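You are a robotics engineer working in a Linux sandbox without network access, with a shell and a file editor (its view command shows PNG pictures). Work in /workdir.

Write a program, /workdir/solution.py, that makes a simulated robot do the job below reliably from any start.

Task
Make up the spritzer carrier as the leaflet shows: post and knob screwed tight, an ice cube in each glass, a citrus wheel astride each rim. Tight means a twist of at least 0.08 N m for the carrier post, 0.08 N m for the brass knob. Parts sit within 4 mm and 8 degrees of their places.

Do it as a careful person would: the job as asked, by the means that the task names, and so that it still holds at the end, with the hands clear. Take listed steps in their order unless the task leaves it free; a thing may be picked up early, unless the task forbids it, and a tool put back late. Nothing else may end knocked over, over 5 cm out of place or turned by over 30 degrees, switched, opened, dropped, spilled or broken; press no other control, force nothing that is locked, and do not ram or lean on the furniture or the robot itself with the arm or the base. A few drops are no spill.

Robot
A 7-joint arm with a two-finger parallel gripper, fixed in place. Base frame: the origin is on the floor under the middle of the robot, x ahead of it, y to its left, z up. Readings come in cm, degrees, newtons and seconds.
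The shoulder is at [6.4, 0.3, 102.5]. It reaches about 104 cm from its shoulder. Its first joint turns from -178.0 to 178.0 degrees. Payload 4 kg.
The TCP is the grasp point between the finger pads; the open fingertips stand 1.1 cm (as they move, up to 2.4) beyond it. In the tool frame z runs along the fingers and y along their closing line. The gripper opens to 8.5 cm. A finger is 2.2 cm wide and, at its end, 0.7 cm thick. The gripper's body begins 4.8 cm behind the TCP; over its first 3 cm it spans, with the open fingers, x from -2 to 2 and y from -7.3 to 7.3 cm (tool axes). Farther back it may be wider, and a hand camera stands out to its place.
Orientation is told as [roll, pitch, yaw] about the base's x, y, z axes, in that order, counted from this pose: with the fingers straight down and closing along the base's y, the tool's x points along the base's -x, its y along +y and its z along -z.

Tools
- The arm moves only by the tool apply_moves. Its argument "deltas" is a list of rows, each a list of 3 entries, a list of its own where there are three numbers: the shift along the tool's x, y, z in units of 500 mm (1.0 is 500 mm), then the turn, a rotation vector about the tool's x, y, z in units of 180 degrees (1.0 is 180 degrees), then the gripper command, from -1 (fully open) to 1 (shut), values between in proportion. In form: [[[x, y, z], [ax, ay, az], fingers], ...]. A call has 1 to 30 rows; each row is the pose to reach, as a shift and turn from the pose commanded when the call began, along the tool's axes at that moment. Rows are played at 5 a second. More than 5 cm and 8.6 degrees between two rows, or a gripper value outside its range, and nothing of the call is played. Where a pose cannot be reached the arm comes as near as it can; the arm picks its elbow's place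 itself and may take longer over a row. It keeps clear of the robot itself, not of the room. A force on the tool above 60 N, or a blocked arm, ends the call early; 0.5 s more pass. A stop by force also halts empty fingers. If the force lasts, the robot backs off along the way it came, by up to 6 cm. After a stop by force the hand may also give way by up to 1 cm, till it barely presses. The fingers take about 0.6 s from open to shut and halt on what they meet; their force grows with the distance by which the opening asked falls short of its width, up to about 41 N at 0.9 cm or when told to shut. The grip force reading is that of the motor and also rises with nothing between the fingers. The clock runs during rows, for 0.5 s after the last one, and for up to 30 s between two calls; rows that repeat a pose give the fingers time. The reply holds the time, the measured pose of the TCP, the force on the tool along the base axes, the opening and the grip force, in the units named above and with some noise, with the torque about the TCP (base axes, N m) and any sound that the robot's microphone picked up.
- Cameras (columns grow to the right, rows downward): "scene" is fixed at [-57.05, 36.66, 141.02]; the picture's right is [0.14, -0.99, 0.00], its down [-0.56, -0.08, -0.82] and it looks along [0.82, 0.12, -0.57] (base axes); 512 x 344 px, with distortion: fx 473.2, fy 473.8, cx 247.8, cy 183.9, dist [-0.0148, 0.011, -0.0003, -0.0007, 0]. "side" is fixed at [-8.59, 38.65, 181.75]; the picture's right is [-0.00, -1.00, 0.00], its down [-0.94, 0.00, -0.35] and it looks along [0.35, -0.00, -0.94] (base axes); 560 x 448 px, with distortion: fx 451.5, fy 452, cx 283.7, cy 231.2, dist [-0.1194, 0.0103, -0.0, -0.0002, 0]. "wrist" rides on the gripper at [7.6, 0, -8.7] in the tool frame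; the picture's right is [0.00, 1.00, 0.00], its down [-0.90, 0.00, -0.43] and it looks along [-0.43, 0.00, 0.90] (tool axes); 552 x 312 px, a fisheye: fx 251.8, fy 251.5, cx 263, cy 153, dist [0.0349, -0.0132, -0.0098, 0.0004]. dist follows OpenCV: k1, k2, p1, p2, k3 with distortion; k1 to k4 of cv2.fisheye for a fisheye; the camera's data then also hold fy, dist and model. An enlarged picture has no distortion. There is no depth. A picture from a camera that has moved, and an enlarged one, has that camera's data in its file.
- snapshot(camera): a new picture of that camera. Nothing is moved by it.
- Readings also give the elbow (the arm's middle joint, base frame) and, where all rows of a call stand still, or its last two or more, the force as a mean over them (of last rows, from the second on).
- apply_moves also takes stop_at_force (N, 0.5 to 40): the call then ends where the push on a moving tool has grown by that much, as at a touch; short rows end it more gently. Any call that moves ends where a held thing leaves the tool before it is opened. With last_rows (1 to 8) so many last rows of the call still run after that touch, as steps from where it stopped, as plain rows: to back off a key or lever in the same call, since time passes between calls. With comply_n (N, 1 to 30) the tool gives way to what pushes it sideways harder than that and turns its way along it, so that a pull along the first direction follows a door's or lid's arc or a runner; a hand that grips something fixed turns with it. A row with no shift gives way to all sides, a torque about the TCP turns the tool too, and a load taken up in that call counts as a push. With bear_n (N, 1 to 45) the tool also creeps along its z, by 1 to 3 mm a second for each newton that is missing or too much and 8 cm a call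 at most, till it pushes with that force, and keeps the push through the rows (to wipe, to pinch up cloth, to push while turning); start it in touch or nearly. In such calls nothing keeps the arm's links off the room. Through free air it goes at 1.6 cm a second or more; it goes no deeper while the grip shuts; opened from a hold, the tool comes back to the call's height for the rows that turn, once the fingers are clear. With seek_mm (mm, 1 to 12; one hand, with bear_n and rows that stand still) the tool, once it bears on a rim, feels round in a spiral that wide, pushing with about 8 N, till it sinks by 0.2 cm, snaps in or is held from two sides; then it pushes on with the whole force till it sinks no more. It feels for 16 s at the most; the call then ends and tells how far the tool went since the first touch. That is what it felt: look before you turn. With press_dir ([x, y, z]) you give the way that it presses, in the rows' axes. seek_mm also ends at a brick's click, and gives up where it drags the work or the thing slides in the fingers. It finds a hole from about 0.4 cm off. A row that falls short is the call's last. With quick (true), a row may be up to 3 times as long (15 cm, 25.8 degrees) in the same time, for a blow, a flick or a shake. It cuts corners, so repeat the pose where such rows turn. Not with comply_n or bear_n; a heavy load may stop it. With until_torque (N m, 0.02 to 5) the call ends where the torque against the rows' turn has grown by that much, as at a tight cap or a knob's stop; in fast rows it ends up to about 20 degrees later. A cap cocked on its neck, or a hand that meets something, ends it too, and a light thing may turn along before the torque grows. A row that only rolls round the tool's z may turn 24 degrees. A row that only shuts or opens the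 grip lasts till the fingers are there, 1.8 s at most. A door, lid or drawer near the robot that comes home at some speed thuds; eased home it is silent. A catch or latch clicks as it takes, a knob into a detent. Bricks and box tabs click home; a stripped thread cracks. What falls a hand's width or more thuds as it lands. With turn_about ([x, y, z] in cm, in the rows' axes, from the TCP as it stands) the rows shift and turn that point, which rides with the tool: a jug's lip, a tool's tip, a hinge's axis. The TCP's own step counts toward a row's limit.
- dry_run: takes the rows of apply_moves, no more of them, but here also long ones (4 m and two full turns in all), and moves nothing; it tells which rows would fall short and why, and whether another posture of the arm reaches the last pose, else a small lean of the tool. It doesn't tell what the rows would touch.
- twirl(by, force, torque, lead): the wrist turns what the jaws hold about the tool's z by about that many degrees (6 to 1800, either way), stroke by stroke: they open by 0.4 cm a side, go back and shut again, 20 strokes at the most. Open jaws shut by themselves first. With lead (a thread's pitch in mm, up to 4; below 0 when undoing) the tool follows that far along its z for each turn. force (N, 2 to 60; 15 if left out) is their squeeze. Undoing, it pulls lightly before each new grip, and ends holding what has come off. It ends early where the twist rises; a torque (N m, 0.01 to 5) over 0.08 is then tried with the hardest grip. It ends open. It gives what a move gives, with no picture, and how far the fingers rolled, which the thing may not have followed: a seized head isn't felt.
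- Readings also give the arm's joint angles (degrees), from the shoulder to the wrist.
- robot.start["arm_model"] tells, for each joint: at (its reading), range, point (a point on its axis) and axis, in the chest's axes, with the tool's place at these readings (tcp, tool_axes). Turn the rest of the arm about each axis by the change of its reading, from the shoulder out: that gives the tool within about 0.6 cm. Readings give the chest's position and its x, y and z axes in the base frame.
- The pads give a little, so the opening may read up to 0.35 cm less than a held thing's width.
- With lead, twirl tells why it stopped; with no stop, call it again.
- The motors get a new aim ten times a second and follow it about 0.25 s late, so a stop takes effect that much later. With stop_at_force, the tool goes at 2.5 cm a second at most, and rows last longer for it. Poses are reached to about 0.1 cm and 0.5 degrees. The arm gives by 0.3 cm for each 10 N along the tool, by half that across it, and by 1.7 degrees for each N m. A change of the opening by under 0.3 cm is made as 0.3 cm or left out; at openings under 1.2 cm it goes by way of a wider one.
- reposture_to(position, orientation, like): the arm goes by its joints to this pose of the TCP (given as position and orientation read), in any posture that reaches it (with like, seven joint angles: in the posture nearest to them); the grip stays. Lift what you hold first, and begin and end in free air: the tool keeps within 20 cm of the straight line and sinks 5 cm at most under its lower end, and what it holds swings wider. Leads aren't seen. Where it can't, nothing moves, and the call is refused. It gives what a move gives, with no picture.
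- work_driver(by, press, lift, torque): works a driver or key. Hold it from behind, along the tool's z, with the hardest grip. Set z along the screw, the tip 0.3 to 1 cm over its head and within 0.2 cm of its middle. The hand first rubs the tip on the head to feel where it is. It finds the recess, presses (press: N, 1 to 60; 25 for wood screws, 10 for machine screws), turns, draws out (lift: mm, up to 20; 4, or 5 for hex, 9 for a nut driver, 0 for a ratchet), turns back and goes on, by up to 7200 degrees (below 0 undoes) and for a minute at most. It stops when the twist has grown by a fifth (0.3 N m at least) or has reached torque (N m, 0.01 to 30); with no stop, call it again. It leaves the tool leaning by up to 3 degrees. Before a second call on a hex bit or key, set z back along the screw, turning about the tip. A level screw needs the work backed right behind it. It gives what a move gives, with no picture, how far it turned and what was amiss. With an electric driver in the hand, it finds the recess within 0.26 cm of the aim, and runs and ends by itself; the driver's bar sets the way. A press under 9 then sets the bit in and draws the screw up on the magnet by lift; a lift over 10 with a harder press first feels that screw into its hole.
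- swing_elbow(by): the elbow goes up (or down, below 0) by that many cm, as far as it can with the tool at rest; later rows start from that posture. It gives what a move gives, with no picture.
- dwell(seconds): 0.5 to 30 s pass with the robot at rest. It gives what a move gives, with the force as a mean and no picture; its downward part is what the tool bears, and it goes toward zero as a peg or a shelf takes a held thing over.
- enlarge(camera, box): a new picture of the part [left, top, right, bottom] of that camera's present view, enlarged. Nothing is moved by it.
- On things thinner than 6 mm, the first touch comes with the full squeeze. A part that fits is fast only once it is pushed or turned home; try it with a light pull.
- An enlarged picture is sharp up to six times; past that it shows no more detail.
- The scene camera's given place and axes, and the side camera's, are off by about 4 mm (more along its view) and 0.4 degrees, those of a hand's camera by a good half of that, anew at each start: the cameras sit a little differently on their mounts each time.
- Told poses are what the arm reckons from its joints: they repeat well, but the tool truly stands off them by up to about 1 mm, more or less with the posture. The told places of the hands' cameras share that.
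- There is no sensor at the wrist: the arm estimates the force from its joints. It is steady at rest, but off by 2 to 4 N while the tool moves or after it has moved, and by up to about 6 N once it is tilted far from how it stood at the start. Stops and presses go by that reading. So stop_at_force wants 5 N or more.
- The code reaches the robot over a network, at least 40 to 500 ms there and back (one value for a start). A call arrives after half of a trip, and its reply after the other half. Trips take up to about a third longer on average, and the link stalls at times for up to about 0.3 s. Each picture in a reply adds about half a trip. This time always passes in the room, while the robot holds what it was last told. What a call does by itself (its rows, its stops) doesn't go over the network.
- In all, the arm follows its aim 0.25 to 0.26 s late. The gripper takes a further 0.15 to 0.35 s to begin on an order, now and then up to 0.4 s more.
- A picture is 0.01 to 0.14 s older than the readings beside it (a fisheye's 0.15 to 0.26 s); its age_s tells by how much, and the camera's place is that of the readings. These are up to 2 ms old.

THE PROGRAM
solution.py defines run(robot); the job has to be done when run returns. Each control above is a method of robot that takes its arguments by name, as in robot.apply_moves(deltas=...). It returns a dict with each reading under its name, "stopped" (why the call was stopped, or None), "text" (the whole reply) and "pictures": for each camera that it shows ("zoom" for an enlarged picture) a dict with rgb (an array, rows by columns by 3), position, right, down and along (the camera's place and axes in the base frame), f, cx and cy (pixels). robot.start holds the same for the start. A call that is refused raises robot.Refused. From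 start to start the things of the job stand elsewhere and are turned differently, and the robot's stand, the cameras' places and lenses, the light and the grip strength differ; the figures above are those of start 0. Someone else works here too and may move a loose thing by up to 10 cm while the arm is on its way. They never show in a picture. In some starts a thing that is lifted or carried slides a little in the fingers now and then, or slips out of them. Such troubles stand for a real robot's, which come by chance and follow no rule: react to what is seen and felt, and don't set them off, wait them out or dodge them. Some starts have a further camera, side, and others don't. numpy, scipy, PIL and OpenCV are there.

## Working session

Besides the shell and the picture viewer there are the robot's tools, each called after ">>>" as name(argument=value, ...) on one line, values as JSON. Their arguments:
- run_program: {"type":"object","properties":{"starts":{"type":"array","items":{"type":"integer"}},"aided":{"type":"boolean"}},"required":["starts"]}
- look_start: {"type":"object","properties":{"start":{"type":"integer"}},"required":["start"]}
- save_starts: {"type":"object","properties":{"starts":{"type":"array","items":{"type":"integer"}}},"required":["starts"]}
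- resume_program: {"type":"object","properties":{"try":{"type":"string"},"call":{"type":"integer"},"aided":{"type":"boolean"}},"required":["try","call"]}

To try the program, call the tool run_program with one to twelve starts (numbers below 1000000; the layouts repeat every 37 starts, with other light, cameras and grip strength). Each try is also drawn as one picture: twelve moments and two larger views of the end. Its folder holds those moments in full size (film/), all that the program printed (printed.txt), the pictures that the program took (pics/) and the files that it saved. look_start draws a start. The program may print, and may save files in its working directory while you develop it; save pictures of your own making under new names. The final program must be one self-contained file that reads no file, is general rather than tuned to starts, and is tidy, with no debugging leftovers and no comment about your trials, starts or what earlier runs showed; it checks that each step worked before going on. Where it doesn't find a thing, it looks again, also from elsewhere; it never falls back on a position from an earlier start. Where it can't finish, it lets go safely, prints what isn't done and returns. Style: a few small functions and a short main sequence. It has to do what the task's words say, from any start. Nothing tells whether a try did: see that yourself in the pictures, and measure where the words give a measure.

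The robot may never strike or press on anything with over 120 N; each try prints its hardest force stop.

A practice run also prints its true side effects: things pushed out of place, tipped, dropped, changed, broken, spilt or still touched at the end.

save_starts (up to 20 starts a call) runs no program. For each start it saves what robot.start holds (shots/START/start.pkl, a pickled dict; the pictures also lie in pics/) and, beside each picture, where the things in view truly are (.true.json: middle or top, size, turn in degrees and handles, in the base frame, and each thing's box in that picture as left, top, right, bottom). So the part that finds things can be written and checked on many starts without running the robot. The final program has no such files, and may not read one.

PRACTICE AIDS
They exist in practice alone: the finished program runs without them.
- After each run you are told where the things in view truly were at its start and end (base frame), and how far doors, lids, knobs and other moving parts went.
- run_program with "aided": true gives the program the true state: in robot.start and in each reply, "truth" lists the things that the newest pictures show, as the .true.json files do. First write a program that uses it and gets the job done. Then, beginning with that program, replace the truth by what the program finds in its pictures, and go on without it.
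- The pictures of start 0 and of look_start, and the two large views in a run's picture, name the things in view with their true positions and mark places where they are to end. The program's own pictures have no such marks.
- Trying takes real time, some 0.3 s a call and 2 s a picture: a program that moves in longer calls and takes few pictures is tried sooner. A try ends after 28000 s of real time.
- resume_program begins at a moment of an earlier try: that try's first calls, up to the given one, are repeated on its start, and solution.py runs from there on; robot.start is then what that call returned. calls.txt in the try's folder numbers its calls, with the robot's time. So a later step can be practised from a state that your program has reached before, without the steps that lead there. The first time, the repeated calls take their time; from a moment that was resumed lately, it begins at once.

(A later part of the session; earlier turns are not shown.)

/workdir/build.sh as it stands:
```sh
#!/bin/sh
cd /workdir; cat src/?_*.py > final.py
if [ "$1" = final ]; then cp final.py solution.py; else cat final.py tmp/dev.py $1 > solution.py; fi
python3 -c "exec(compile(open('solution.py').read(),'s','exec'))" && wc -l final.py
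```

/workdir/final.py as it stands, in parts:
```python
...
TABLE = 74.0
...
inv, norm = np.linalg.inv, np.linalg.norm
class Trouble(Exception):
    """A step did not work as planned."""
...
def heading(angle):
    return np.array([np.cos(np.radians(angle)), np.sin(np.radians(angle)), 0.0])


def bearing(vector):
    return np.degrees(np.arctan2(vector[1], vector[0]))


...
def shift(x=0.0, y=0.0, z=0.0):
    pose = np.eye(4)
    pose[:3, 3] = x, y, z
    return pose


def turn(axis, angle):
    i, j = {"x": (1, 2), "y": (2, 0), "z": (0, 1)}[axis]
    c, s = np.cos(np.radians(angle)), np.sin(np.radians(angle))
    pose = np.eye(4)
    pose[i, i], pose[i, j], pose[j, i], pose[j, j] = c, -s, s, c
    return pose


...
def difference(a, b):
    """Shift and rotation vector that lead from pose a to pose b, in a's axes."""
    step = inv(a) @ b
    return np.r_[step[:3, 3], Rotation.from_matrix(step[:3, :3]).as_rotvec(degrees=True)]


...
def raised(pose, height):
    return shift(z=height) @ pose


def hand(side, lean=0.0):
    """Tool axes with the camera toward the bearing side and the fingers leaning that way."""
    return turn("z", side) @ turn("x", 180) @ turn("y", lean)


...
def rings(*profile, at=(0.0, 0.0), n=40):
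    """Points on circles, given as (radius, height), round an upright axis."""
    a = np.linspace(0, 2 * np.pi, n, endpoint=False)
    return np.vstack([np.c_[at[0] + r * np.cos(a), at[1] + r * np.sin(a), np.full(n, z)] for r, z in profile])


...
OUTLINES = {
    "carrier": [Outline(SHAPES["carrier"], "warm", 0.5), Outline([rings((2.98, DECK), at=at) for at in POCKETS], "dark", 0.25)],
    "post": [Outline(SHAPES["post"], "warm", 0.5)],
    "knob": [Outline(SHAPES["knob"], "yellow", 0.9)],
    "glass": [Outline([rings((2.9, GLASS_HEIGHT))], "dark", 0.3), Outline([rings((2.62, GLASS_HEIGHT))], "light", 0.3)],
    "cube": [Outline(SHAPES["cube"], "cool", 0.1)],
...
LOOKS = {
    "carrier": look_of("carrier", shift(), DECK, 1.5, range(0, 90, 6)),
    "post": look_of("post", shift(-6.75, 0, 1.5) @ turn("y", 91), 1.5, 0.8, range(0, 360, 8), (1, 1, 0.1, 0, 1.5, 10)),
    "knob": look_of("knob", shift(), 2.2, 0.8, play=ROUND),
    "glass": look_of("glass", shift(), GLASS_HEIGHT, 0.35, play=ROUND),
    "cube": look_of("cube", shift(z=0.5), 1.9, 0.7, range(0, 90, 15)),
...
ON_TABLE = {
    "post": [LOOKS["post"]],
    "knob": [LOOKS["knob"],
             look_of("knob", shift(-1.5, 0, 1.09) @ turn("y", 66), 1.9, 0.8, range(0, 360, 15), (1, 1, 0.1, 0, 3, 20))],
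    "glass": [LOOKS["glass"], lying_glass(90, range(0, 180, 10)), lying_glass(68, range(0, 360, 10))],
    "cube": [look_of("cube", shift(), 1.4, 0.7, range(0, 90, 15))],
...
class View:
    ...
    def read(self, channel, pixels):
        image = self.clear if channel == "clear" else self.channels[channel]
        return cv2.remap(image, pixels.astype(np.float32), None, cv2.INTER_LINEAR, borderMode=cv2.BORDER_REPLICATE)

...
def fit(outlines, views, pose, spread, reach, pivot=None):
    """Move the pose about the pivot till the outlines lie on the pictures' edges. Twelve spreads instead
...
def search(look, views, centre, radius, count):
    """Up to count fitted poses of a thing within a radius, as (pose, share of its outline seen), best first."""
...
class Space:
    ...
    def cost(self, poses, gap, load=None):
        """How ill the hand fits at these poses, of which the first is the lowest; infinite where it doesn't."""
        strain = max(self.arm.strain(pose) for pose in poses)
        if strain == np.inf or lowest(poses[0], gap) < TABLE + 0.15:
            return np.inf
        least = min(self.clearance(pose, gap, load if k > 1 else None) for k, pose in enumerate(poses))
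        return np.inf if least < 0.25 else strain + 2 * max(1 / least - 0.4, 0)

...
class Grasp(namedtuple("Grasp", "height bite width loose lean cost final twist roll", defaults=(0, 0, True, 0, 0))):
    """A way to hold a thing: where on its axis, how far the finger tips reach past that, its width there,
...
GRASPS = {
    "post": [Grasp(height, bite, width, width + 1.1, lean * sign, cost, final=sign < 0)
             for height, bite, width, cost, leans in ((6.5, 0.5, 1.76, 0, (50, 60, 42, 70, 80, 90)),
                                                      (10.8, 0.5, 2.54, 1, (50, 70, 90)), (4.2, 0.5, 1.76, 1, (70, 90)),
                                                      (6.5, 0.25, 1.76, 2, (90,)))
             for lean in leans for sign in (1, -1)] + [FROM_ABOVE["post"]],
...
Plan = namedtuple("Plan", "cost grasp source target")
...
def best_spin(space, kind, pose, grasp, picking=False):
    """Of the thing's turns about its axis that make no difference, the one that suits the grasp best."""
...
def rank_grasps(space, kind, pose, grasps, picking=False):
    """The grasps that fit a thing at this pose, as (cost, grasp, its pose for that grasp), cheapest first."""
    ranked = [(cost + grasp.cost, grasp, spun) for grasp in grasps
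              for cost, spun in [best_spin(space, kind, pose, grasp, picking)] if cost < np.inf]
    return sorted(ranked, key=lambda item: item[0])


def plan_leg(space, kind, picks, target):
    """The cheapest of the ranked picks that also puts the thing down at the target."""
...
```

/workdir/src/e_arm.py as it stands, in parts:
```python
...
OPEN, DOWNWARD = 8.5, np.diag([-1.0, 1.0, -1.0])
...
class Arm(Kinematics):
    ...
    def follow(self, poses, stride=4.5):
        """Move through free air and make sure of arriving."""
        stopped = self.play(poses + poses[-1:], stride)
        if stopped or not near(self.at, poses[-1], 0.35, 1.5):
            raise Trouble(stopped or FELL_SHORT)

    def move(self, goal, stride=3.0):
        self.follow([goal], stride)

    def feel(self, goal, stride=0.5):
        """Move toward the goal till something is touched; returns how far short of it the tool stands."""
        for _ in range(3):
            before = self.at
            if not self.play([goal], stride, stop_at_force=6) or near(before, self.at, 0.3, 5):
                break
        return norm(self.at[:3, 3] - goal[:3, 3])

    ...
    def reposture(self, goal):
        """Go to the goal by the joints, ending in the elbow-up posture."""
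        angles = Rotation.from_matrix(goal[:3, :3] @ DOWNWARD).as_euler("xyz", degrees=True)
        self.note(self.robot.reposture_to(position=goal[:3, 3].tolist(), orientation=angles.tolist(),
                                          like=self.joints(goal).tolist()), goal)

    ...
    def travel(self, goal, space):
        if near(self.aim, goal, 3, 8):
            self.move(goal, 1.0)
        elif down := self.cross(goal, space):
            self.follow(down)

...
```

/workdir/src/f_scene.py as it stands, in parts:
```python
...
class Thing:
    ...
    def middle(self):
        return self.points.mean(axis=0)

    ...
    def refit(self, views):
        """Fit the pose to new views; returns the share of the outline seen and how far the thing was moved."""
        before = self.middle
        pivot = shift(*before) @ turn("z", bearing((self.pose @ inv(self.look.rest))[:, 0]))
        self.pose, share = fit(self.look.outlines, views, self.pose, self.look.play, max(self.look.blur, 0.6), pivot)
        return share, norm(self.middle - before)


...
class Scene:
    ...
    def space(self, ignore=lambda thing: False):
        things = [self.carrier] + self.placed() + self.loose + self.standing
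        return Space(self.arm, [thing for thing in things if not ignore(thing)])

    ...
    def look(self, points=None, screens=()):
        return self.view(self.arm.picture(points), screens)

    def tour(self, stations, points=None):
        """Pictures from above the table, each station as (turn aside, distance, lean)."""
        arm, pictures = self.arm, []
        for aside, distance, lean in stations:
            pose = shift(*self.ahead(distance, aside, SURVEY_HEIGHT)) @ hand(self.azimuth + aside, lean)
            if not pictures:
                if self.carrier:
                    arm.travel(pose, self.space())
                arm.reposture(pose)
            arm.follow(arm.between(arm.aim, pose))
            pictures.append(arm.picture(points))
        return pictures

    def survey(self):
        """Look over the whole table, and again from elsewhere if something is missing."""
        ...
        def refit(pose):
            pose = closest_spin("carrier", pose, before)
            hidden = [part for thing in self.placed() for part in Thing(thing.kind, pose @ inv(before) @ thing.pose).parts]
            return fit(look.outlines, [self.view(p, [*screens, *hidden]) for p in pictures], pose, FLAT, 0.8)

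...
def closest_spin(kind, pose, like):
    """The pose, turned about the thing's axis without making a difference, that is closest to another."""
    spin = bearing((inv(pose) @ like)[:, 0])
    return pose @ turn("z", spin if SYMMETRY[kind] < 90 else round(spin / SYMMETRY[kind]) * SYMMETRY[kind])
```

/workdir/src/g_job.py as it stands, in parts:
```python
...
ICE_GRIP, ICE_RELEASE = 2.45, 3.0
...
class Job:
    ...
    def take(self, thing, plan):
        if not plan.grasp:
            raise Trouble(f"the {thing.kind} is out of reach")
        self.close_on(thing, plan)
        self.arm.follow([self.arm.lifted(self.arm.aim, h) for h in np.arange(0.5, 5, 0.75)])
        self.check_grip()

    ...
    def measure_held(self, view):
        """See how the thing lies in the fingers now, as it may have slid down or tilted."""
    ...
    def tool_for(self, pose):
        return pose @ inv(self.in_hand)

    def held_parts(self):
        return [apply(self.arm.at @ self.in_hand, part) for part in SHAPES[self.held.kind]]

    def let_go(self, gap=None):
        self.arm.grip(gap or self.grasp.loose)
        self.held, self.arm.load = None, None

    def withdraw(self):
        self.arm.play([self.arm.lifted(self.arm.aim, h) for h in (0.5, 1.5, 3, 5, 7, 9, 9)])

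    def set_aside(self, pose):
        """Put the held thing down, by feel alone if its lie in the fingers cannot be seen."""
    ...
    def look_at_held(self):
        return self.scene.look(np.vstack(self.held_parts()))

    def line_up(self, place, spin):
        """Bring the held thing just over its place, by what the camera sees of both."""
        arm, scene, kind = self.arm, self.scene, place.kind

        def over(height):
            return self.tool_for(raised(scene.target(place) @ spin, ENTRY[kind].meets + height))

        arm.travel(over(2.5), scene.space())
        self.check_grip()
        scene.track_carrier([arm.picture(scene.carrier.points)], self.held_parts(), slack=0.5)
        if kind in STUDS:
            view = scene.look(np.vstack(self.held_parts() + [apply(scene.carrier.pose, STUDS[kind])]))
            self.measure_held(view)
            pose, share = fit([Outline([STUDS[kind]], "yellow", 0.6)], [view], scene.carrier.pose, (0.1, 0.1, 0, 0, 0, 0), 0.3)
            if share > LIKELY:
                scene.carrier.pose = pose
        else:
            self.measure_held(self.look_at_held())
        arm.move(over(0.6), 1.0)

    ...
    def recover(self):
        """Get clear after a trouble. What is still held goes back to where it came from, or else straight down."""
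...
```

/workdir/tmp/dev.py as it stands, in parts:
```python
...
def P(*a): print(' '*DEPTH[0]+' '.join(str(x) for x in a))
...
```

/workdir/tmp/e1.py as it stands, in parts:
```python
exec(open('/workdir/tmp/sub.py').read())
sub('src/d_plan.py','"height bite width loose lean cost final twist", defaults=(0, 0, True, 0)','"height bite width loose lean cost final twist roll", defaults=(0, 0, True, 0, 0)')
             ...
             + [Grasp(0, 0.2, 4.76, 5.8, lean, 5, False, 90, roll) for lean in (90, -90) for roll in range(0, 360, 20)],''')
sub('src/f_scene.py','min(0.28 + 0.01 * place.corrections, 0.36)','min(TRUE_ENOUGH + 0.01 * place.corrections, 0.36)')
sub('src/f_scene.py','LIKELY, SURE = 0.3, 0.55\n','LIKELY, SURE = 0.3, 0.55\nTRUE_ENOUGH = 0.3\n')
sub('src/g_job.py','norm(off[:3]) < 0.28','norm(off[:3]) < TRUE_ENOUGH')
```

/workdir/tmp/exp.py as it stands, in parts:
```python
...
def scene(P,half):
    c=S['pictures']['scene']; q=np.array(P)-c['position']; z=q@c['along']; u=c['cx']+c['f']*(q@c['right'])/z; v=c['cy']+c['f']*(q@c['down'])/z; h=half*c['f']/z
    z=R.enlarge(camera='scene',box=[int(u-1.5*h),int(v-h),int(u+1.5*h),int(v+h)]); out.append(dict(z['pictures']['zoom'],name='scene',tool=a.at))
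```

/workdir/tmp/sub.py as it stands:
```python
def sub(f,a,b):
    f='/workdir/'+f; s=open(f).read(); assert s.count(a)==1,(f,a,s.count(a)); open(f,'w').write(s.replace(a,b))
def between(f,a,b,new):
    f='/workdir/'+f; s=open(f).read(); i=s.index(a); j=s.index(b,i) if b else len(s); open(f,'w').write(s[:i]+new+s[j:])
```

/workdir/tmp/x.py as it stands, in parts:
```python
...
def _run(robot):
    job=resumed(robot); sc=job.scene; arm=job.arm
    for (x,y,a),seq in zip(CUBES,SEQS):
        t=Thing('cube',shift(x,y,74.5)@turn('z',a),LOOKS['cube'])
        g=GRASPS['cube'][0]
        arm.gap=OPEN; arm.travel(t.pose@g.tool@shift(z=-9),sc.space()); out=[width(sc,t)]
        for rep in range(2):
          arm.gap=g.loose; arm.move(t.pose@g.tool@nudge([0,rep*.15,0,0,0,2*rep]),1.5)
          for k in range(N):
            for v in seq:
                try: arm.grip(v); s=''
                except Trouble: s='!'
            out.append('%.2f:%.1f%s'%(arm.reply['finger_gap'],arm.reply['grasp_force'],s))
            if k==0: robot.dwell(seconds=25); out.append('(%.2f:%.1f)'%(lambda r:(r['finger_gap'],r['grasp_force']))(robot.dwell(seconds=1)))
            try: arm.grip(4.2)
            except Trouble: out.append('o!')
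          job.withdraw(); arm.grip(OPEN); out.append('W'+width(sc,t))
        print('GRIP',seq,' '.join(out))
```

```bash
cd /workdir && python3 - <<'E'
exec(open('tmp/sub.py').read())
sub('src/f_scene.py','''                if self.carrier:
                    arm.travel(pose, self.space())
                arm.reposture(pose)''','''                if self.carrier:
                    with suppress(Trouble):
                        arm.travel(pose, self.space())
                arm.reposture(pose)''')
sub('src/e_arm.py','''ending in the elbow-up posture."""
''','''ending in the elbow-up posture."""
        if self.at[2, 3] < TABLE + 21:
            raise Trouble("the hand is too low to swing round")
''')
sub('src/g_job.py','arm.travel(over(2.5), scene.space())','arm.travel(over(3.5), scene.space())')
E
cat > tmp/y2.py <<'E'
# grip, release, tilt, offset
MODES=[(2.45,3.0,0,0),(2.45,2.8,0,0),(2.45,3.3,0,0),(2.45,3.0,3,0),(2.45,3.0,0,0.15)]
N=60
def _run(robot):
    global ICE_GRIP
    job=Job(robot); sc=job.scene; arm=job.arm
    sc.survey()
    cubes=[t for t in sc.loose if t.kind=='cube']
    glass=min([t for t in sc.loose if t.kind=='glass'],key=lambda t:norm(t.middle[:2]-[6.1,52.3]))
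    home=glass.pose.copy(); out=bearing(home[:3,3]-arm.shoulder)
    cube=cubes.pop()
    for k in range(N):
      try:
        m=MODES[k%len(MODES)]; ICE_GRIP=m[0]
        g=Grasp(2.35,.45,2.8,4.2)
        sp=sc.space(lambda o:o is cube or o.kind=='dish')
        c,src=best_spin(sp,'cube',cube.pose,g,True)
        if src is None: raise Trouble('no grasp')
        job.take(cube,Plan(0,g,src,src))
        def at(h): 
            return job.tool_for(shift(*glass.pose[:2,3],TABLE+.9+h)@turn('z',out)@shift(m[3])@shift(z=1.4)@turn('y',m[2])@shift(z=-1.4))
        arm.travel(at(10),sc.space())
        v=sc.look(glass.surround,job.held_parts()); glass.refit([v])
        job.measure_held(job.look_at_held())
        arm.move(at(8.2),1.0)
        arm.feel(at(5.25+0.03*m[2]),0.2)
        exp=arm.at@job.in_hand
        job.let_go(m[1]); job.withdraw(); arm.gap=OPEN
        arm.move(shift(*glass.pose[:2,3],TABLE+32)@hand(out,12)@shift(*-arm.camera[:3,3]))
        v=sc.look(glass.surround); glass.refit([v])
        t=shift(*exp[:2,3],TABLE+.9)@turn('z',bearing(exp[:,0]))
        pose,q=max((fit(OUTLINES['cube'],[v],t@turn('z',y),(0.5,0.5,0,0,0,15),0.7) for y in (0,30,-30)),key=lambda i:i[1])
        P('DROP',m,'q%.2f'%q,difference(t,closest_spin('cube',pose,t))[[0,1,5]])
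        # pour
        sp=sc.space(lambda o:o is glass)
        gg=Grasp(5.8,1.0,5.8,7.0,70)
        src=shift(*glass.pose[:3,3])@turn('z',out)
        job.take(glass,Plan(0,gg,src,src))
        a=arm.aim; gp=a@job.in_hand
        piv=shift(*gp[:2,3],gp[2,3]+5.8)@turn('z',out)
        def tip(ang,dz): return raised(piv@turn('x',ang)@inv(piv)@a,dz)
        path=[tip(s,3) for s in range(0,116,7)]
        arm.follow(path+path[-1:]*5)
        arm.follow(path[::-1])
        job.set_aside(shift(*home[:3,3])@turn('z',out))
        arm.gap=OPEN
        cen=home[:3,3]+5*heading(out-90)
        arm.travel(shift(*cen[:2],TABLE+38)@hand(out,12)@shift(*-arm.camera[:3,3]),sc.space())
        v=sc.look(); lk=ON_TABLE['cube'][0]
        f=search(lk,[sc.look(cen+rings((12,0)))],cen,14,2)
        if not f or f[0][1]<.5: raise Trouble('cube lost')
        cube=Thing('cube',f[0][0],lk); sc.loose.append(cube)
      except Trouble as e:
        P('fail',e); job.recover()
        if not cubes: break
        cube=cubes.pop()
E
./build.sh tmp/y2.py; grep "> survey" runs/051_start88/log.txt | cut -c1-900
```

```text
1471 final.py
-> survey mount [ 0.1  -0.08  0.01 -0.17  0.08 -0.12] carrier (43.01 38.21 74.00|138.8 t0.0) post(29.13 61.63 75.50|-88.1 t90.9) cube(48.91 15.46 74.50|41.1 t0.0) cube(53.27 11.35 74.50|44.1 t0.0) cube(53.03 19.82 74.50|48.4 t0.0) cube(57.39 15.69 74.50|51.8 t0.0) lime(62.29 32.76 76.95|31.3 t0.0) lemon(64.98 28.27 76.95|31.6 t0.0) lime(67.67 23.88 76.95|30.9 t0.0) lemon(70.32 19.47 76.95|30.6 t0.0) knob(10.26 42.76 74.00|0.0 t0.0) glass(30.90 27.33 74.00|0.0 t0.0) glass(18.82 36.75 74.00|0.0 t0.0) glass(19.35 74.07 74.00|0.0 t0.0) glass(6.18 52.22 74.00|0.0 t0.0) leaflet(52.46 52.00 74.00|-46.2 t0.0)
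```

>>> run_program(starts=[88])

```text
start 88: the program ran to its end; ended at 280 s after 135 calls; force stops 0; side effects: none; picture: runs/052_start88/film.png
truly, at the start (base frame, cm): spritzer carrier middle [43.0, 38.3, 76.0], turned -41.0 degrees; spritzer glass middle [18.8, 36.8, 78.2], turned -130.0 degrees; berry ice cube middle [48.9, 15.5, 75.9], turned -49.0 degrees; lime wheel middle [62.3, 32.8, 76.9], turned 31.0 degrees; spritzer glass middle [30.9, 27.4, 78.2], turned 97.0 degrees; berry ice cube middle [53.3, 11.4, 75.9], turned -45.0 degrees; lemon wheel middle [65.0, 28.3, 76.9], turned 31.0 degrees; spritzer glass middle [19.3, 74.1, 78.2], turned 152.0 degrees; berry ice cube middle [53.0, 19.9, 75.9], turned -41.0 degrees; lime wheel middle [67.7, 23.9, 76.9], turned 31.0 degrees; spritzer glass middle [6.1, 52.3, 78.2], turned 148.0 degrees; berry ice cube middle [57.4, 15.7, 75.9], turned -37.0 degrees; lemon wheel middle [70.4, 19.4, 76.9], turned 31.0 degrees; carrier post middle [29.4, 54.9, 75.4], turned -88.0 degrees; brass knob middle [10.3, 42.7, 75.6], turned -2.0 degrees; ice dish middle [53.2, 15.6, 74.6], turned -43.0 degrees
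truly, at the end (base frame, cm): spritzer carrier middle [43.0, 38.3, 76.0], turned -41.0 degrees; spritzer glass middle [18.8, 36.8, 78.2], turned -130.0 degrees; berry ice cube middle [4.2, 53.5, 81.9], turned 58.0 degrees; lime wheel middle [62.3, 32.8, 76.9], turned 31.0 degrees; spritzer glass middle [30.9, 27.4, 78.2], turned 97.0 degrees; berry ice cube middle [-3.4, 82.9, 75.4], turned -64.0 degrees; lemon wheel middle [65.0, 28.3, 76.9], turned 31.0 degrees; spritzer glass middle [19.3, 74.1, 78.2], turned 152.0 degrees; berry ice cube middle [4.6, 53.6, 79.1], turned 11.0 degrees; lime wheel middle [67.7, 23.9, 76.9], turned 31.0 degrees; spritzer glass middle [4.3, 53.1, 78.2], turned 161.0 degrees; berry ice cube middle [4.1, 52.8, 76.3], turned 29.0 degrees; lemon wheel middle [70.4, 19.4, 76.9], turned 31.0 degrees; carrier post middle [29.4, 54.9, 75.4], turned -88.0 degrees; brass knob middle [10.3, 42.7, 75.6], turned -2.0 degrees
0 done 123 s  [':close_on the arm fell short', ':close_on the arm fell short', ':close_on the arm fell short', ':close_on the arm fell short']
```

```bash
cd /workdir && grep -B9 -A1 "TROUBLE" runs/052_start88/log.txt | sed -E 's/\{[^}]*\}//' | cut -c1-260 | head -24; grep DROP runs/052_start88/log.txt
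```

```text
DROP (2.45, 3.0, 0, 0) q0.94 [-0.27  0.42 19.69]
close_on glass (6.14 52.29 74.00|0.0 t0.0) cost 0.0 (5.8, 1.0, 5.8, 7.0, 70, 0, True, 0, 0)
 #41 apply_m 30  t 85.9 r43 [34.04, 38.2, 102.54] F [-1.8, -2.0, 0.0] gap 8.51 0.1 q77,25,-15,134,101,73,104 
 #42 apply_m 23  t 89.5 r44 [26.16, 45.46, 103.28] F [-0.7, -4.3, 0.1] gap 8.51 0.0 q42,55,-75,144,133,113,175 ['out of reach, approached as far as the arm can: row 11 (row 11: joint 4, 7 at its end (1 is at the shoulder); ']
 #43 swing_e   t 90.7 r44 [26.12, 45.44, 103.28] F [-2.6, -4.4, 1.8] gap 8.51 0.0 q45,47,-65,145,132,105,167 ['out of reach, approached as far as the arm can: row 1']
 #44 apply_m 12  t 91.6 r44 [26.09, 45.53, 103.3] F [-0.5, -2.0, 2.7] gap 8.51 0.1 q44,50,-70,144,132,108,170 ['out of reach, approached as far as the arm can: row 1 (row 1: joint 4 at its end (1 is at the shoulder); short']
 #45 swing_e   t 92.7 r45 [26.05, 45.53, 103.29] F [-0.1, -3.2, 1.4] gap 8.51 0.0 q46,46,-64,144,132,104,166 ['out of reach, approached as far as the arm can: row 1']
 #46 apply_m 12  t 93.7 r45 [25.86, 45.68, 103.27] F [-1.5, -3.2, -0.6] gap 8.51 0.1 q43,53,-73,145,134,111,174 ['out of reach, approached as far as the arm can: row 1 (row 1: joint 4, 7 at its end (1 is at the shoulder); sh']
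 #47 swing_e   t 94.9 r45 [25.79, 45.7, 103.31] F [-0.8, -2.3, 1.5] gap 8.51 0.1 q45,47,-66,145,132,105,169 ['out of reach, approached as far as the arm can: row 1']
 TROUBLE in close_on the arm fell short
fail the arm fell short
--
DROP (2.45, 2.8, 0, 0) q0.47 [-0.08 -0.6  -4.56]
close_on glass (6.11 52.27 74.00|89.8 t0.0) cost 0.0 (5.8, 1.0, 5.8, 7.0, 70, 0, True, 0, 0)
 #69 apply_m 30  t 146.8 r66 [33.92, 38.16, 102.63] F [-2.0, -2.4, 0.8] gap 8.51 0.2 q75,25,-18,134,101,76,104 
 #70 apply_m 23  t 150.5 r68 [25.79, 45.55, 103.31] F [-2.1, -3.5, 1.7] gap 8.51 0.0 q43,53,-74,144,133,112,175 ['out of reach, approached as far as the arm can: row 11 (row 11: joint 4, 7 at its end (1 is at the shoulder); ']
 #71 swing_e   t 151.7 r68 [25.77, 45.59, 103.26] F [-0.7, -2.9, 0.4] gap 8.51 0.1 q45,47,-66,145,132,105,168 ['out of reach, approached as far as the arm can: row 1']
 #72 apply_m 12  t 152.6 r68 [25.62, 45.7, 103.29] F [-1.8, -4.6, 3.0] gap 8.51 0.0 q43,52,-73,144,133,111,175 ['out of reach, approached as far as the arm can: row 1 (row 1: joint 4, 7 at its end (1 is at the shoulder); sh']
 #73 swing_e   t 153.8 r69 [25.59, 45.71, 103.27] F [-1.2, -3.0, 1.5] gap 8.51 0.1 q46,46,-65,144,132,104,169 ['out of reach, approached as far as the arm can: row 1']
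 #74 apply_m 12  t 154.7 r69 [25.5, 45.81, 103.25] F [-0.7, -3.3, 0.0] gap 8.51 0.0 q43,52,-72,145,133,110,175 ['out of reach, approached as far as the arm can: row 1 (row 1: joint 4, 7 at its end (1 is at the shoulder); sh']
 #75 swing_e   t 155.9 r70 [25.5, 45.8, 103.24] F [-1.6, -1.8, 2.3] gap 8.51 0.1 q46,46,-64,145,132,103,169 ['out of reach, approached as far as the arm can: row 1']
 TROUBLE in close_on the arm fell short
fail the arm fell short
--
DROP (2.45, 3.0, 0, 0) q0.94 [-0.27  0.42 19.69]
DROP (2.45, 2.8, 0, 0) q0.47 [-0.08 -0.6  -4.56]
DROP (2.45, 3.3, 0, 0) q0.28 [  0.27   0.33 -23.91]
DROP (2.45, 3.0, 3, 0) q0.42 [ -0.47  -0.51 -35.19]
```

```bash
cd /workdir && python3 - <<'E'
exec(open('tmp/sub.py').read())
between('tmp/y2.py',"        gg=Grasp(5.8","        arm.gap=OPEN\n        cen",'''        if k==0:
            best=None
            for lean,spin,sg in product((55,70,88,-55,-70,-88),range(0,360,15),(1,-1)):
                gg=Grasp(5.8,1.0,5.8,7.0,lean); src=shift(*glass.pose[:3,3])@turn('z',spin); a=src@gg.tool
                piv=src@shift(z=5.8)
                path=[raised(piv@turn('x',sg*s)@inv(piv)@a,7) for s in range(0,116,23)]
                c=sp.cost([a,a@shift(z=-9),raised(a,20)]+path,7.0)
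                if best is None or c<best[0]: best=(c,gg,spin,sg)
            P('POUR',best)
        c,gg,spin,sg=best; src=shift(*glass.pose[:3,3])@turn('z',spin)
        job.take(glass,Plan(0,gg,src,src))
        a=arm.aim; gp=a@job.in_hand
        piv=gp@shift(z=5.8)
        path=[raised(piv@turn('x',sg*s)@inv(piv)@a,3) for s in range(0,116,7)]
        arm.follow(path+path[-1:]*5)
        arm.follow(path[::-1])
        job.set_aside(shift(*home[:3,3])@turn('z',spin))
''')
sub('tmp/y2.py','cen=home[:3,3]+5*heading(out-90)','cen=home[:3,3]+5*heading(spin-90*sg)')
sub('tmp/y2.py',"    home=glass.pose.copy();","    home=shift(2,60,TABLE); pl=plan_leg(sc.space(lambda o:o is glass),'glass',rank_grasps(sc.space(lambda o:o is glass),'glass',glass.pose,GRASPS['glass'][:2],True),home); job.take(glass,pl); job.set_aside(pl.target);")
E
./build.sh tmp/y2.py
```

```text
1471 final.py
```

>>> run_program(starts=[88])

```text
start 88: the program ran to its end; ended at 351 s after 168 calls; force stops 0; side effects: none; picture: runs/053_start88/film.png
truly, at the start (base frame, cm): spritzer carrier middle [43.0, 38.3, 76.0], turned -41.0 degrees; spritzer glass middle [18.8, 36.8, 78.2], turned -130.0 degrees; berry ice cube middle [48.9, 15.5, 75.9], turned -49.0 degrees; lime wheel middle [62.3, 32.8, 76.9], turned 31.0 degrees; spritzer glass middle [30.9, 27.4, 78.2], turned 97.0 degrees; berry ice cube middle [53.3, 11.4, 75.9], turned -45.0 degrees; lemon wheel middle [65.0, 28.3, 76.9], turned 31.0 degrees; spritzer glass middle [19.3, 74.1, 78.2], turned 152.0 degrees; berry ice cube middle [53.0, 19.9, 75.9], turned -41.0 degrees; lime wheel middle [67.7, 23.9, 76.9], turned 31.0 degrees; spritzer glass middle [6.1, 52.3, 78.2], turned 148.0 degrees; berry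 ice cube middle [57.4, 15.7, 75.9], turned -37.0 degrees; lemon wheel middle [70.4, 19.4, 76.9], turned 31.0 degrees; carrier post middle [29.4, 54.9, 75.4], turned -88.0 degrees; brass knob middle [10.3, 42.7, 75.6], turned -2.0 degrees; ice dish middle [53.2, 15.6, 74.6], turned -43.0 degrees
truly, at the end (base frame, cm): spritzer carrier middle [43.0, 38.3, 76.0], turned -41.0 degrees; spritzer glass middle [18.8, 36.8, 78.2], turned -130.0 degrees; berry ice cube middle [1.7, 65.5, 75.4], turned 5.0 degrees; lime wheel middle [62.3, 32.8, 76.9], turned 31.0 degrees; spritzer glass middle [30.9, 27.4, 78.2], turned 97.0 degrees; berry ice cube middle [2.0, 60.0, 81.0], turned -87.0 degrees; lemon wheel middle [65.0, 28.3, 76.9], turned 31.0 degrees; spritzer glass middle [19.3, 74.1, 78.2], turned 152.0 degrees; berry ice cube middle [2.0, 60.3, 75.4], turned 97.0 degrees; lime wheel middle [67.7, 23.9, 76.9], turned 31.0 degrees; spritzer glass middle [1.2, 52.0, 78.2], turned 148.0 degrees; berry ice cube middle [2.3, 60.4, 78.2], turned 1.0 degrees; lemon wheel middle [70.4, 19.4, 76.9], turned 31.0 degrees; carrier post middle [29.4, 54.9, 75.4], turned -88.0 degrees; brass knob middle [10.3, 42.7, 75.6], turned -2.0 degrees; freezer stick middle [1.0, 80.3, 76.4], turned -45.0 degrees
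0 done 166 s  [':sight the glass is no longer where it was', ':sight the glass is no longer where it was', ':sight the glass is no longer where it was', ':sight the glass is no longer where it was']
```

```bash
cd /workdir && awk '/-> survey/{f=1} f' runs/053_start88/log.txt | sed -E 's/\{[^}]*\}//' | cut -c1-150 | sed -n 2,42p
```

```text
close_on glass (6.19 52.22 74.00|0.0 t0.0) cost 0.0 (6.7, 1.7, 5.8, 7.6, 0, 0.0, True, 0, 0)
 #24 apply_m 28  t 52.2 r26 [6.19, 52.22, 96.58] F [0.1, -1.7, 1.4] gap 8.51 0.0 q92,32,4,77,-2,70,-87 
 #25 apply_m 4  t 53.6 r27 [6.11, 52.22, 89.95] F [0.1, -2.3, 1.6] gap 8.51 0.0 q93,36,5,83,-3,60,-86 
 #26 pic11 [192, 54, 334, 197]
 -> sight 0.92 [  6.16  52.24  78.25] 
 #27 apply_m 2  t 55.4 r28 [6.15, 52.26, 88.4] F [-1.9, -1.3, 1.4] gap 7.6 0.1 q92,37,5,84,-4,58,-86 
 #28 apply_m 15  t 59.1 r29 [6.14, 52.2, 80.99] F [-1.3, -1.6, 2.0] gap 7.63 0.0 q92,43,5,89,-4,47,-85 
 #29 apply_m 5  t 61.2 r30 [6.15, 52.23, 80.94] F [0.0, -1.7, 1.6] gap 5.72 35.7 q92,43,5,88,-4,47,-86 
#30 apply_m 7  t 63.2 r31 [6.15, 52.23, 85.17] F [-1.5, -3.2, -1.8] gap 5.72 36.0 q93,39,5,86,-4,53,-86 
set_aside 
 #31 apply_m 7  t 65.2 r32 [2.04, 60.02, 91.51] F [0.3, -2.8, -0.5] gap 5.72 35.8 q96,45,5,61,-4,72,-91 
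 #32 apply_m 4  t 66.7 r33 [1.99, 59.96, 85.01] F [-0.4, -2.0, -0.3] gap 5.72 35.5 q96,49,5,67,-4,63,-90 
 #33 pic12 [167, 103, 358, 294]
 -> measure_held q0.84,0.84,0.10,0.07 [  1.96  59.92  82.34] vs plan [-0.04  0.04 -0.02 -0.07  0.02  0.1 ] 
 #34 apply_m 15  t 71.0 r36 [2.0, 60.06, 80.94] F [2.0, -2.4, 2.6] gap 5.72 35.7 q96,52,5,69,-4,58,-90 ['stopped in row 15: the force on the tool chan
 #35 apply_m 1  t 71.9 r37 [2.01, 60.07, 80.94] F [1.1, -1.4, 4.2] gap 5.72 35.8 q96,52,4,69,-4,58,-90 
 #36 apply_m 5  t 73.9 r37 [2.02, 60.06, 80.76] F [2.2, -0.5, 0.7] gap 7.69 0.0 q96,52,4,69,-4,58,-90 
 #37 apply_m 7  t 76.0 r38 [2.05, 60.04, 89.75] F [0.2, -1.9, 1.0] gap 7.69 0.0 q96,46,5,63,-4,70,-90 
close_on cube (53.04 19.83 74.50|48.3 t0.0) cost 0.0 (2.35, 0.45, 2.8, 4.2, 0, 0, True, 0, 0)
 #38 apply_m 24  t 81.7 r40 [53.09, 19.76, 96.43] F [-1.1, -2.8, 1.4] gap 8.51 0.0 q6,34,-27,78,15,70,103 
 #39 apply_m 5  t 83.3 r40 [53.07, 19.81, 87.66] F [1.2, -3.7, 2.3] gap 8.51 0.1 q8,39,-23,86,17,57,101 
 #40 pic13 [203, 67, 323, 186]
 -> sight 0.96 [ 53.07  19.85  75.9 ] 
 #41 apply_m 2  t 85.1 r41 [53.08, 19.83, 86.19] F [0.2, -3.0, 2.5] gap 4.25 0.0 q8,40,-23,87,18,56,101 
 #42 apply_m 15  t 88.7 r42 [53.07, 19.83, 78.68] F [1.6, -1.2, 0.7] gap 4.25 0.0 q10,47,-21,91,21,46,98 
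 #43 apply_m 5  t 90.7 r44 [53.08, 19.83, 78.72] F [2.1, -2.6, 1.3] gap 2.65 5.9 q10,47,-21,91,21,46,98 
#44 apply_m 7  t 92.8 r45 [53.09, 19.85, 82.98] F [0.6, -2.3, -0.5] gap 2.65 6.0 q8,43,-23,89,19,51,100 
#45 apply_m 24  t 98.3 r48 [2.01, 60.04, 91.05] F [-0.1, -2.6, 0.3] gap 2.65 6.1 q87,46,-13,61,9,72,-6 
#46 apply_m 2  t 99.4 r49 [2.06, 60.03, 89.08] F [0.6, -1.6, 0.3] gap 2.65 6.2 q87,47,-13,63,10,69,-6 
#47 pic14 [189, 57, 336, 204]
#48 pic15 [220, 145, 305, 231]
-> measure_held q0.77,0.77,0.77,0.11 [  2.07  60.04  86.26] vs plan [ 0.01  0.01 -0.04 -0.22 -0.05 -0.23] 
#49 apply_m 3  t 101.2 r52 [2.07, 60.04, 87.28] F [-0.2, -2.6, 0.6] gap 2.65 5.2 q87,48,-12,65,10,67,-6 
#50 apply_m 15  t 104.8 r54 [2.04, 60.05, 84.34] F [-1.4, -1.5, 0.4] gap 2.65 6.5 q87,50,-12,66,10,63,-6 
#51 apply_m 5  t 106.5 r54 [2.04, 60.05, 84.33] F [-1.4, -1.5, 0.6] gap 3.01 0.0 q87,50,-12,66,10,63,-6 
#52 apply_m 7  t 108.5 r55 [2.02, 60.03, 93.4] F [-1.1, -1.1, -0.8] gap 3.01 0.1 q87,45,-13,59,9,75,-5 
#53 apply_m 4  t 110.5 r56 [2.36, 54.41, 95.84] F [0.0, -1.4, -0.2] gap 8.51 0.0 q84,29,-15,87,10,52,-8 
#54 pic16 [204, 34, 321, 152]
DROP (2.45, 3.0, 0, 0) q0.94 [-0.    0.4   2.17]
POUR (np.float64(1.1380821991026213), Grasp(height=5.8, bite=1.0, width=5.8, loose=7.0, lean=70, cost=0, final=True, twist=0, roll=0), 150, 1)
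close_on glass (2.03 60.05 74.00|0.0 t0.0) cost 0.0 (5.8, 1.0, 5.8, 7.0, 70, 0, True, 0, 0)
```

View /workdir/runs/053_start88/film.png

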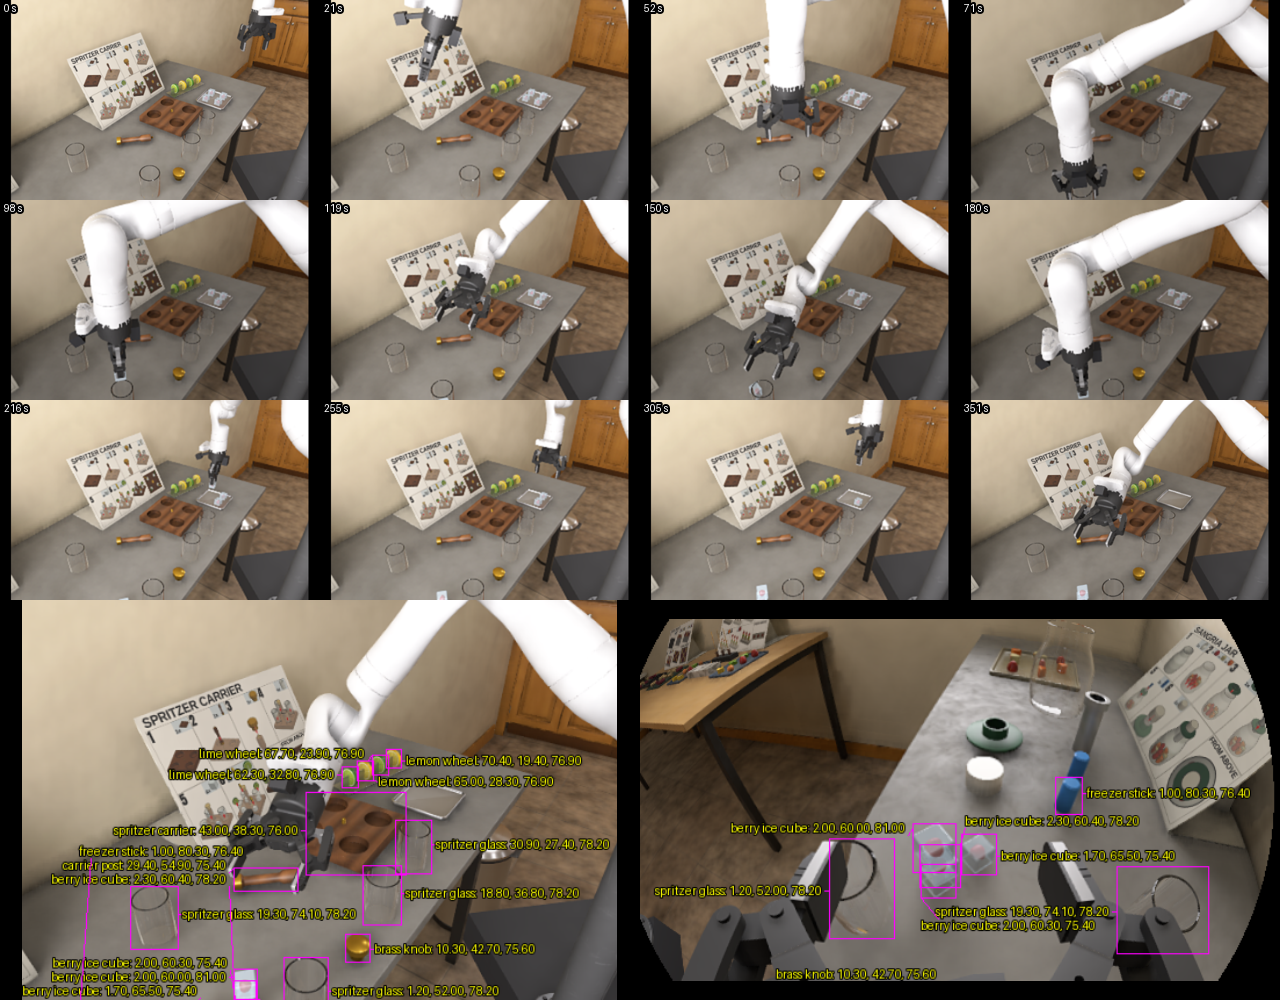

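```bash
cd /workdir && python3 - <<'E'
exec(open('tmp/sub.py').read())
sub('tmp/y2.py',"        job.take(glass,Plan(0,gg,src,src))\n",'''        try: job.take(glass,Plan(0,gg,src,src))
        except Trouble:
            job.recover(); arm.travel(shift(*home[:2,3],TABLE+38)@hand(out,12)@shift(*-arm.camera[:3,3]),sc.space())
            glass.pose=search(LOOKS['glass'],[sc.look(home[:3,3]+rings((14,8)))],home[:3,3],12,2)[0][0]
            src=shift(*glass.pose[:3,3])@turn('z',spin); job.take(glass,Plan(0,gg,src,src))
''')
sub('tmp/y2.py',"        a=arm.aim; gp=","        arm.move(raised(job.tool_for(home@turn('z',spin)),4.25)); a=arm.aim; gp=")
sub('tmp/y2.py',"home=shift(2,60,TABLE)","home=shift(6,60,TABLE)")
sub('tmp/y2.py',"        if not cubes: break","        if not cubes or 'glass' in str(e): break")
E
./build.sh tmp/y2.py
```

```text
1471 final.py
```

>>> run_program(starts=[88])

```text
start 88: the program ran to its end; ended at 224 s after 108 calls; force stops 0; side effects: none; picture: runs/054_start88/film.png
truly, at the start (base frame, cm): spritzer carrier middle [43.0, 38.3, 76.0], turned -41.0 degrees; spritzer glass middle [18.8, 36.8, 78.2], turned -130.0 degrees; berry ice cube middle [48.9, 15.5, 75.9], turned -49.0 degrees; lime wheel middle [62.3, 32.8, 76.9], turned 31.0 degrees; spritzer glass middle [30.9, 27.4, 78.2], turned 97.0 degrees; berry ice cube middle [53.3, 11.4, 75.9], turned -45.0 degrees; lemon wheel middle [65.0, 28.3, 76.9], turned 31.0 degrees; spritzer glass middle [19.3, 74.1, 78.2], turned 152.0 degrees; berry ice cube middle [53.0, 19.9, 75.9], turned -41.0 degrees; lime wheel middle [67.7, 23.9, 76.9], turned 31.0 degrees; spritzer glass middle [6.1, 52.3, 78.2], turned 148.0 degrees; berry ice cube middle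 [57.4, 15.7, 75.9], turned -37.0 degrees; lemon wheel middle [70.4, 19.4, 76.9], turned 31.0 degrees; carrier post middle [29.4, 54.9, 75.4], turned -88.0 degrees; brass knob middle [10.3, 42.7, 75.6], turned -2.0 degrees; ice dish middle [53.2, 15.6, 74.6], turned -43.0 degrees
truly, at the end (base frame, cm): spritzer carrier middle [43.0, 38.3, 76.0], turned -41.0 degrees; spritzer glass middle [18.8, 36.8, 78.2], turned -130.0 degrees; berry ice cube middle [48.9, 15.5, 75.9], turned -49.0 degrees; lime wheel middle [62.3, 32.8, 76.9], turned 31.0 degrees; spritzer glass middle [30.9, 27.4, 78.2], turned 97.0 degrees; berry ice cube middle [3.7, 57.3, 75.4], turned -33.0 degrees; lemon wheel middle [65.0, 28.3, 76.9], turned 31.0 degrees; spritzer glass middle [19.3, 74.1, 78.2], turned 152.0 degrees; berry ice cube middle [7.3, 60.0, 75.4], turned 93.0 degrees; lime wheel middle [67.7, 23.9, 76.9], turned 31.0 degrees; spritzer glass middle [10.1, 66.4, 76.9], turned 147.0 degrees; berry ice cube middle [57.4, 15.7, 75.9], turned -37.0 degrees; lemon wheel middle [70.4, 19.4, 76.9], turned 31.0 degrees; carrier post middle [29.4, 54.9, 75.4], turned -88.0 degrees; brass knob middle [10.3, 42.7, 75.6], turned -2.0 degrees; freezer stick middle [1.0, 80.3, 76.4], turned -45.0 degrees
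0 done 104 s  [':sight the glass is no longer where it was', ':sight the glass is no longer where it was']
```

```bash
cd /workdir && awk '/DROP/{f=1} f' runs/054_start88/log.txt | sed -E 's/\{[^}]*\}//' | cut -c1-170 | sed -n 1,50p
```

```text
DROP (2.45, 3.0, 0, 0) q0.94 [ 0.04 -0.   -2.68]
POUR (np.float64(1.6668636218945776), Grasp(height=5.8, bite=1.0, width=5.8, loose=7.0, lean=70, cost=0, final=True, twist=0, roll=0), 150, 1)
close_on glass (6.15 60.03 74.00|0.0 t0.0) cost 0.0 (5.8, 1.0, 5.8, 7.0, 70, 0, True, 0, 0)
 #55 apply_m 21  t 114.0 r53 [14.29, 55.34, 98.0] F [0.0, -2.5, 2.5] gap 8.51 0.1 q22,60,-54,87,-31,54,112 
 #56 swing_e   t 116.1 r54 [14.22, 55.35, 97.92] F [0.2, -3.3, 3.8] gap 8.51 0.0 q40,48,-17,88,-60,72,131 ['out of reach, approached as far as the arm can: row 1']
 #57 apply_m 7  t 118.1 r54 [14.21, 55.39, 83.15] F [0.4, -3.0, 3.4] gap 8.51 0.1 q40,65,-17,87,-60,65,145 
 #58 pic17 [188, 75, 336, 222]
 -> sight 0.95 [  6.22  60.03  78.25] 
 #59 apply_m 2  t 120.0 r56 [13.13, 56.09, 82.74] F [-0.1, -1.9, 1.1] gap 7.04 0.0 q41,66,-18,87,-61,64,145 
 #60 apply_m 16  t 123.8 r57 [6.95, 59.59, 80.1] F [0.0, -2.5, 2.4] gap 7.04 0.0 q47,69,-20,87,-66,57,148 
 #61 apply_m 5  t 125.8 r58 [6.98, 59.58, 80.1] F [-0.2, -3.3, 2.4] gap 5.8 35.7 q47,69,-20,87,-66,57,148 
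#62 apply_m 7  t 127.9 r59 [6.98, 59.54, 84.34] F [-0.1, -3.8, 2.2] gap 5.8 35.4 q47,64,-20,89,-66,58,145 
#63 apply_m 2  t 128.9 r59 [6.76, 59.57, 84.36] F [2.3, -2.5, 1.1] gap 5.8 35.9 q47,64,-20,89,-66,58,145 
#64 apply_m 23  t 134.2 r62 [6.9, 59.83, 86.92] F [0.0, -3.4, 0.1] gap 5.8 35.6 q54,84,-13,55,-69,100,27 
#65 apply_m 18  t 138.5 r65 [6.76, 59.57, 87.44] F [1.6, -0.7, 0.3] gap 5.8 35.9 q47,60,-20,90,-66,59,142 ['heard: thud']
set_aside 
 #66 apply_m 4  t 139.9 r66 [6.67, 59.55, 90.62] F [0.6, -1.0, -0.6] gap 5.8 35.5 q47,56,-21,90,-66,60,139 
 #67 apply_m 4  t 141.3 r66 [6.71, 59.58, 84.07] F [-0.3, -1.9, 0.3] gap 5.8 35.4 q47,64,-20,89,-67,58,145 
 #68 pic18 [169, 116, 357, 304]
 -> measure_held q0.93,0.93,0.93,0.11 [  5.91  60.05  82.17] vs plan [-0.01  0.01  0.06  0.02 -0.19  0.09] 
 #69 apply_m 14  t 143.8 r69 [6.8, 59.63, 82.85] F [0.5, -4.3, 1.9] gap 5.8 35.0 q47,66,-20,88,-66,57,146 ['stopped in row 7: the force on the tool changed by as much as 
 #70 apply_m 10  t 145.0 r69 [6.8, 59.58, 82.83] F [0.6, -3.6, 3.1] gap 5.8 35.4 q47,66,-20,88,-66,57,146 ['stopped in row 3: the force on the tool changed by as much as 
 #71 apply_m 5  t 147.2 r70 [6.75, 59.6, 82.82] F [0.6, -2.5, 1.5] gap 7.0 0.2 q47,66,-20,88,-66,57,146 
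 #72 apply_m 7  t 149.2 r71 [6.77, 59.56, 91.85] F [0.4, -3.1, 1.8] gap 7.0 0.1 q47,55,-21,90,-65,60,137 
#73 apply_m 20  t 153.9 r73 [8.49, 58.66, 101.9] F [-0.3, -3.0, 1.1] gap 8.51 0.0 q98,31,19,71,-13,66,11 
#74 pic19 [115, 0, 408, 249]
#75 pic20 [176, 6, 352, 181]
search ['cube'] 1.4 4,57:0.89
fail no grasp
recover 
 #76 apply_m 7  t 156.6 r75 [8.56, 58.65, 110.81] F [-0.4, -2.3, -0.9] gap 8.51 0.0 q96,30,19,57,-11,82,9 
 #77 apply_m 5  t 158.2 r75 [8.54, 58.64, 110.81] F [-0.3, -2.5, -1.0] gap 8.51 0.0 q96,30,19,57,-11,82,9 
close_on cube (53.04 19.82 74.50|48.5 t0.0) cost 0.0 (2.35, 0.45, 2.8, 4.2, 0, 0, True, 0, 0)
 #78 apply_m 20  t 163.0 r76 [53.03, 19.72, 96.67] F [0.3, -3.4, 2.0] gap 8.51 0.0 q51,37,51,81,-29,75,-40 
 #79 swing_e   t 164.8 r77 [53.01, 19.75, 96.67] F [-0.8, -2.5, 2.2] gap 8.51 0.1 q36,31,23,80,-12,70,-53 ['out of reach, approached as far as the arm can: row 1']
 #80 apply_m 5  t 166.5 r77 [53.04, 19.81, 87.78] F [-1.9, -1.3, 3.4] gap 8.51 0.1 q35,37,21,88,-15,57,-51 
 #81 pic21 [203, 67, 322, 186]
 -> sight 0.96 [ 52.97  19.86  75.9 ] 
 #82 apply_m 2  t 168.3 r78 [52.93, 19.83, 86.25] F [-1.0, -2.4, -1.2] gap 4.25 0.1 q35,38,20,89,-15,55,-51 
 #83 apply_m 15  t 171.9 r79 [52.94, 19.92, 78.76] F [0.9, -0.7, 2.6] gap 4.25 0.0 q34,45,18,92,-18,45,-49 
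 #84 apply_m 5  t 173.8 r80 [52.97, 19.91, 78.77] F [0.4, -0.2, 2.1] gap 2.65 5.6 q34,45,18,93,-18,44,-49 
#85 apply_m 7  t 175.8 r81 [53.0, 19.92, 83.09] F [1.2, -0.3, 0.7] gap 2.65 6.1 q35,40,19,91,-16,50,-50 
#86 apply_m 24  t 181.4 r85 [6.06, 60.11, 91.26] F [0.2, -2.5, 2.4] gap 2.65 5.7 q84,46,-13,61,10,73,-6 
#87 apply_m 2  t 182.4 r85 [6.1, 60.06, 89.19] F [-0.1, -2.6, -0.7] gap 2.65 6.0 q83,47,-13,63,10,69,-6 
#88 pic22 [188, 57, 334, 204]
#89 pic23 [220, 143, 306, 229]
-> measure_held q0.76,0.76,0.76,0.19 [  6.11  60.1   86.35] vs plan [ 0.04  0.01 -0.02  0.21  0.08  0.1 ] 
#90 apply_m 3  t 184.2 r88 [6.07, 59.92, 87.33] F [0.0, -2.3, -0.5] gap 2.65 6.0 q83,48,-12,65,10,67,-6 
#91 apply_m 15  t 187.9 r89 [5.98, 59.86, 84.39] F [0.2, -3.1, 1.4] gap 2.65 6.1 q83,50,-12,67,11,63,-7 
#92 apply_m 5  t 189.9 r90 [5.98, 59.87, 84.41] F [0.2, -3.0, 1.7] gap 3.31 0.1 q83,50,-12,67,11,63,-7 
```

```bash
cd /workdir && python3 - <<'E'
exec(open('tmp/sub.py').read())
sub('tmp/y2.py',"path=[raised(piv@turn('x',sg*s)@inv(piv)@a,3) for s in range(0,116,7)]","path=[raised(piv@shift(y=-sg*min(s/8,7))@turn('x',sg*s)@inv(piv)@a,2) for s in range(0,127,7)]")
sub('tmp/y2.py',"arm.follow(path+path[-1:]*5)\n        arm.follow(path[::-1])","arm.follow(path+path[-1:]*8)\n        arm.follow(path[::-1])")
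sub('tmp/y2.py','cen=home[:3,3]+5*heading(spin-90*sg)','cen=home[:3,3]+11*heading(spin-90*sg)')
sub('tmp/y2.py',"        v=sc.look(); lk","        lk")
E
./build.sh tmp/y2.py
```

```text
1471 final.py
```

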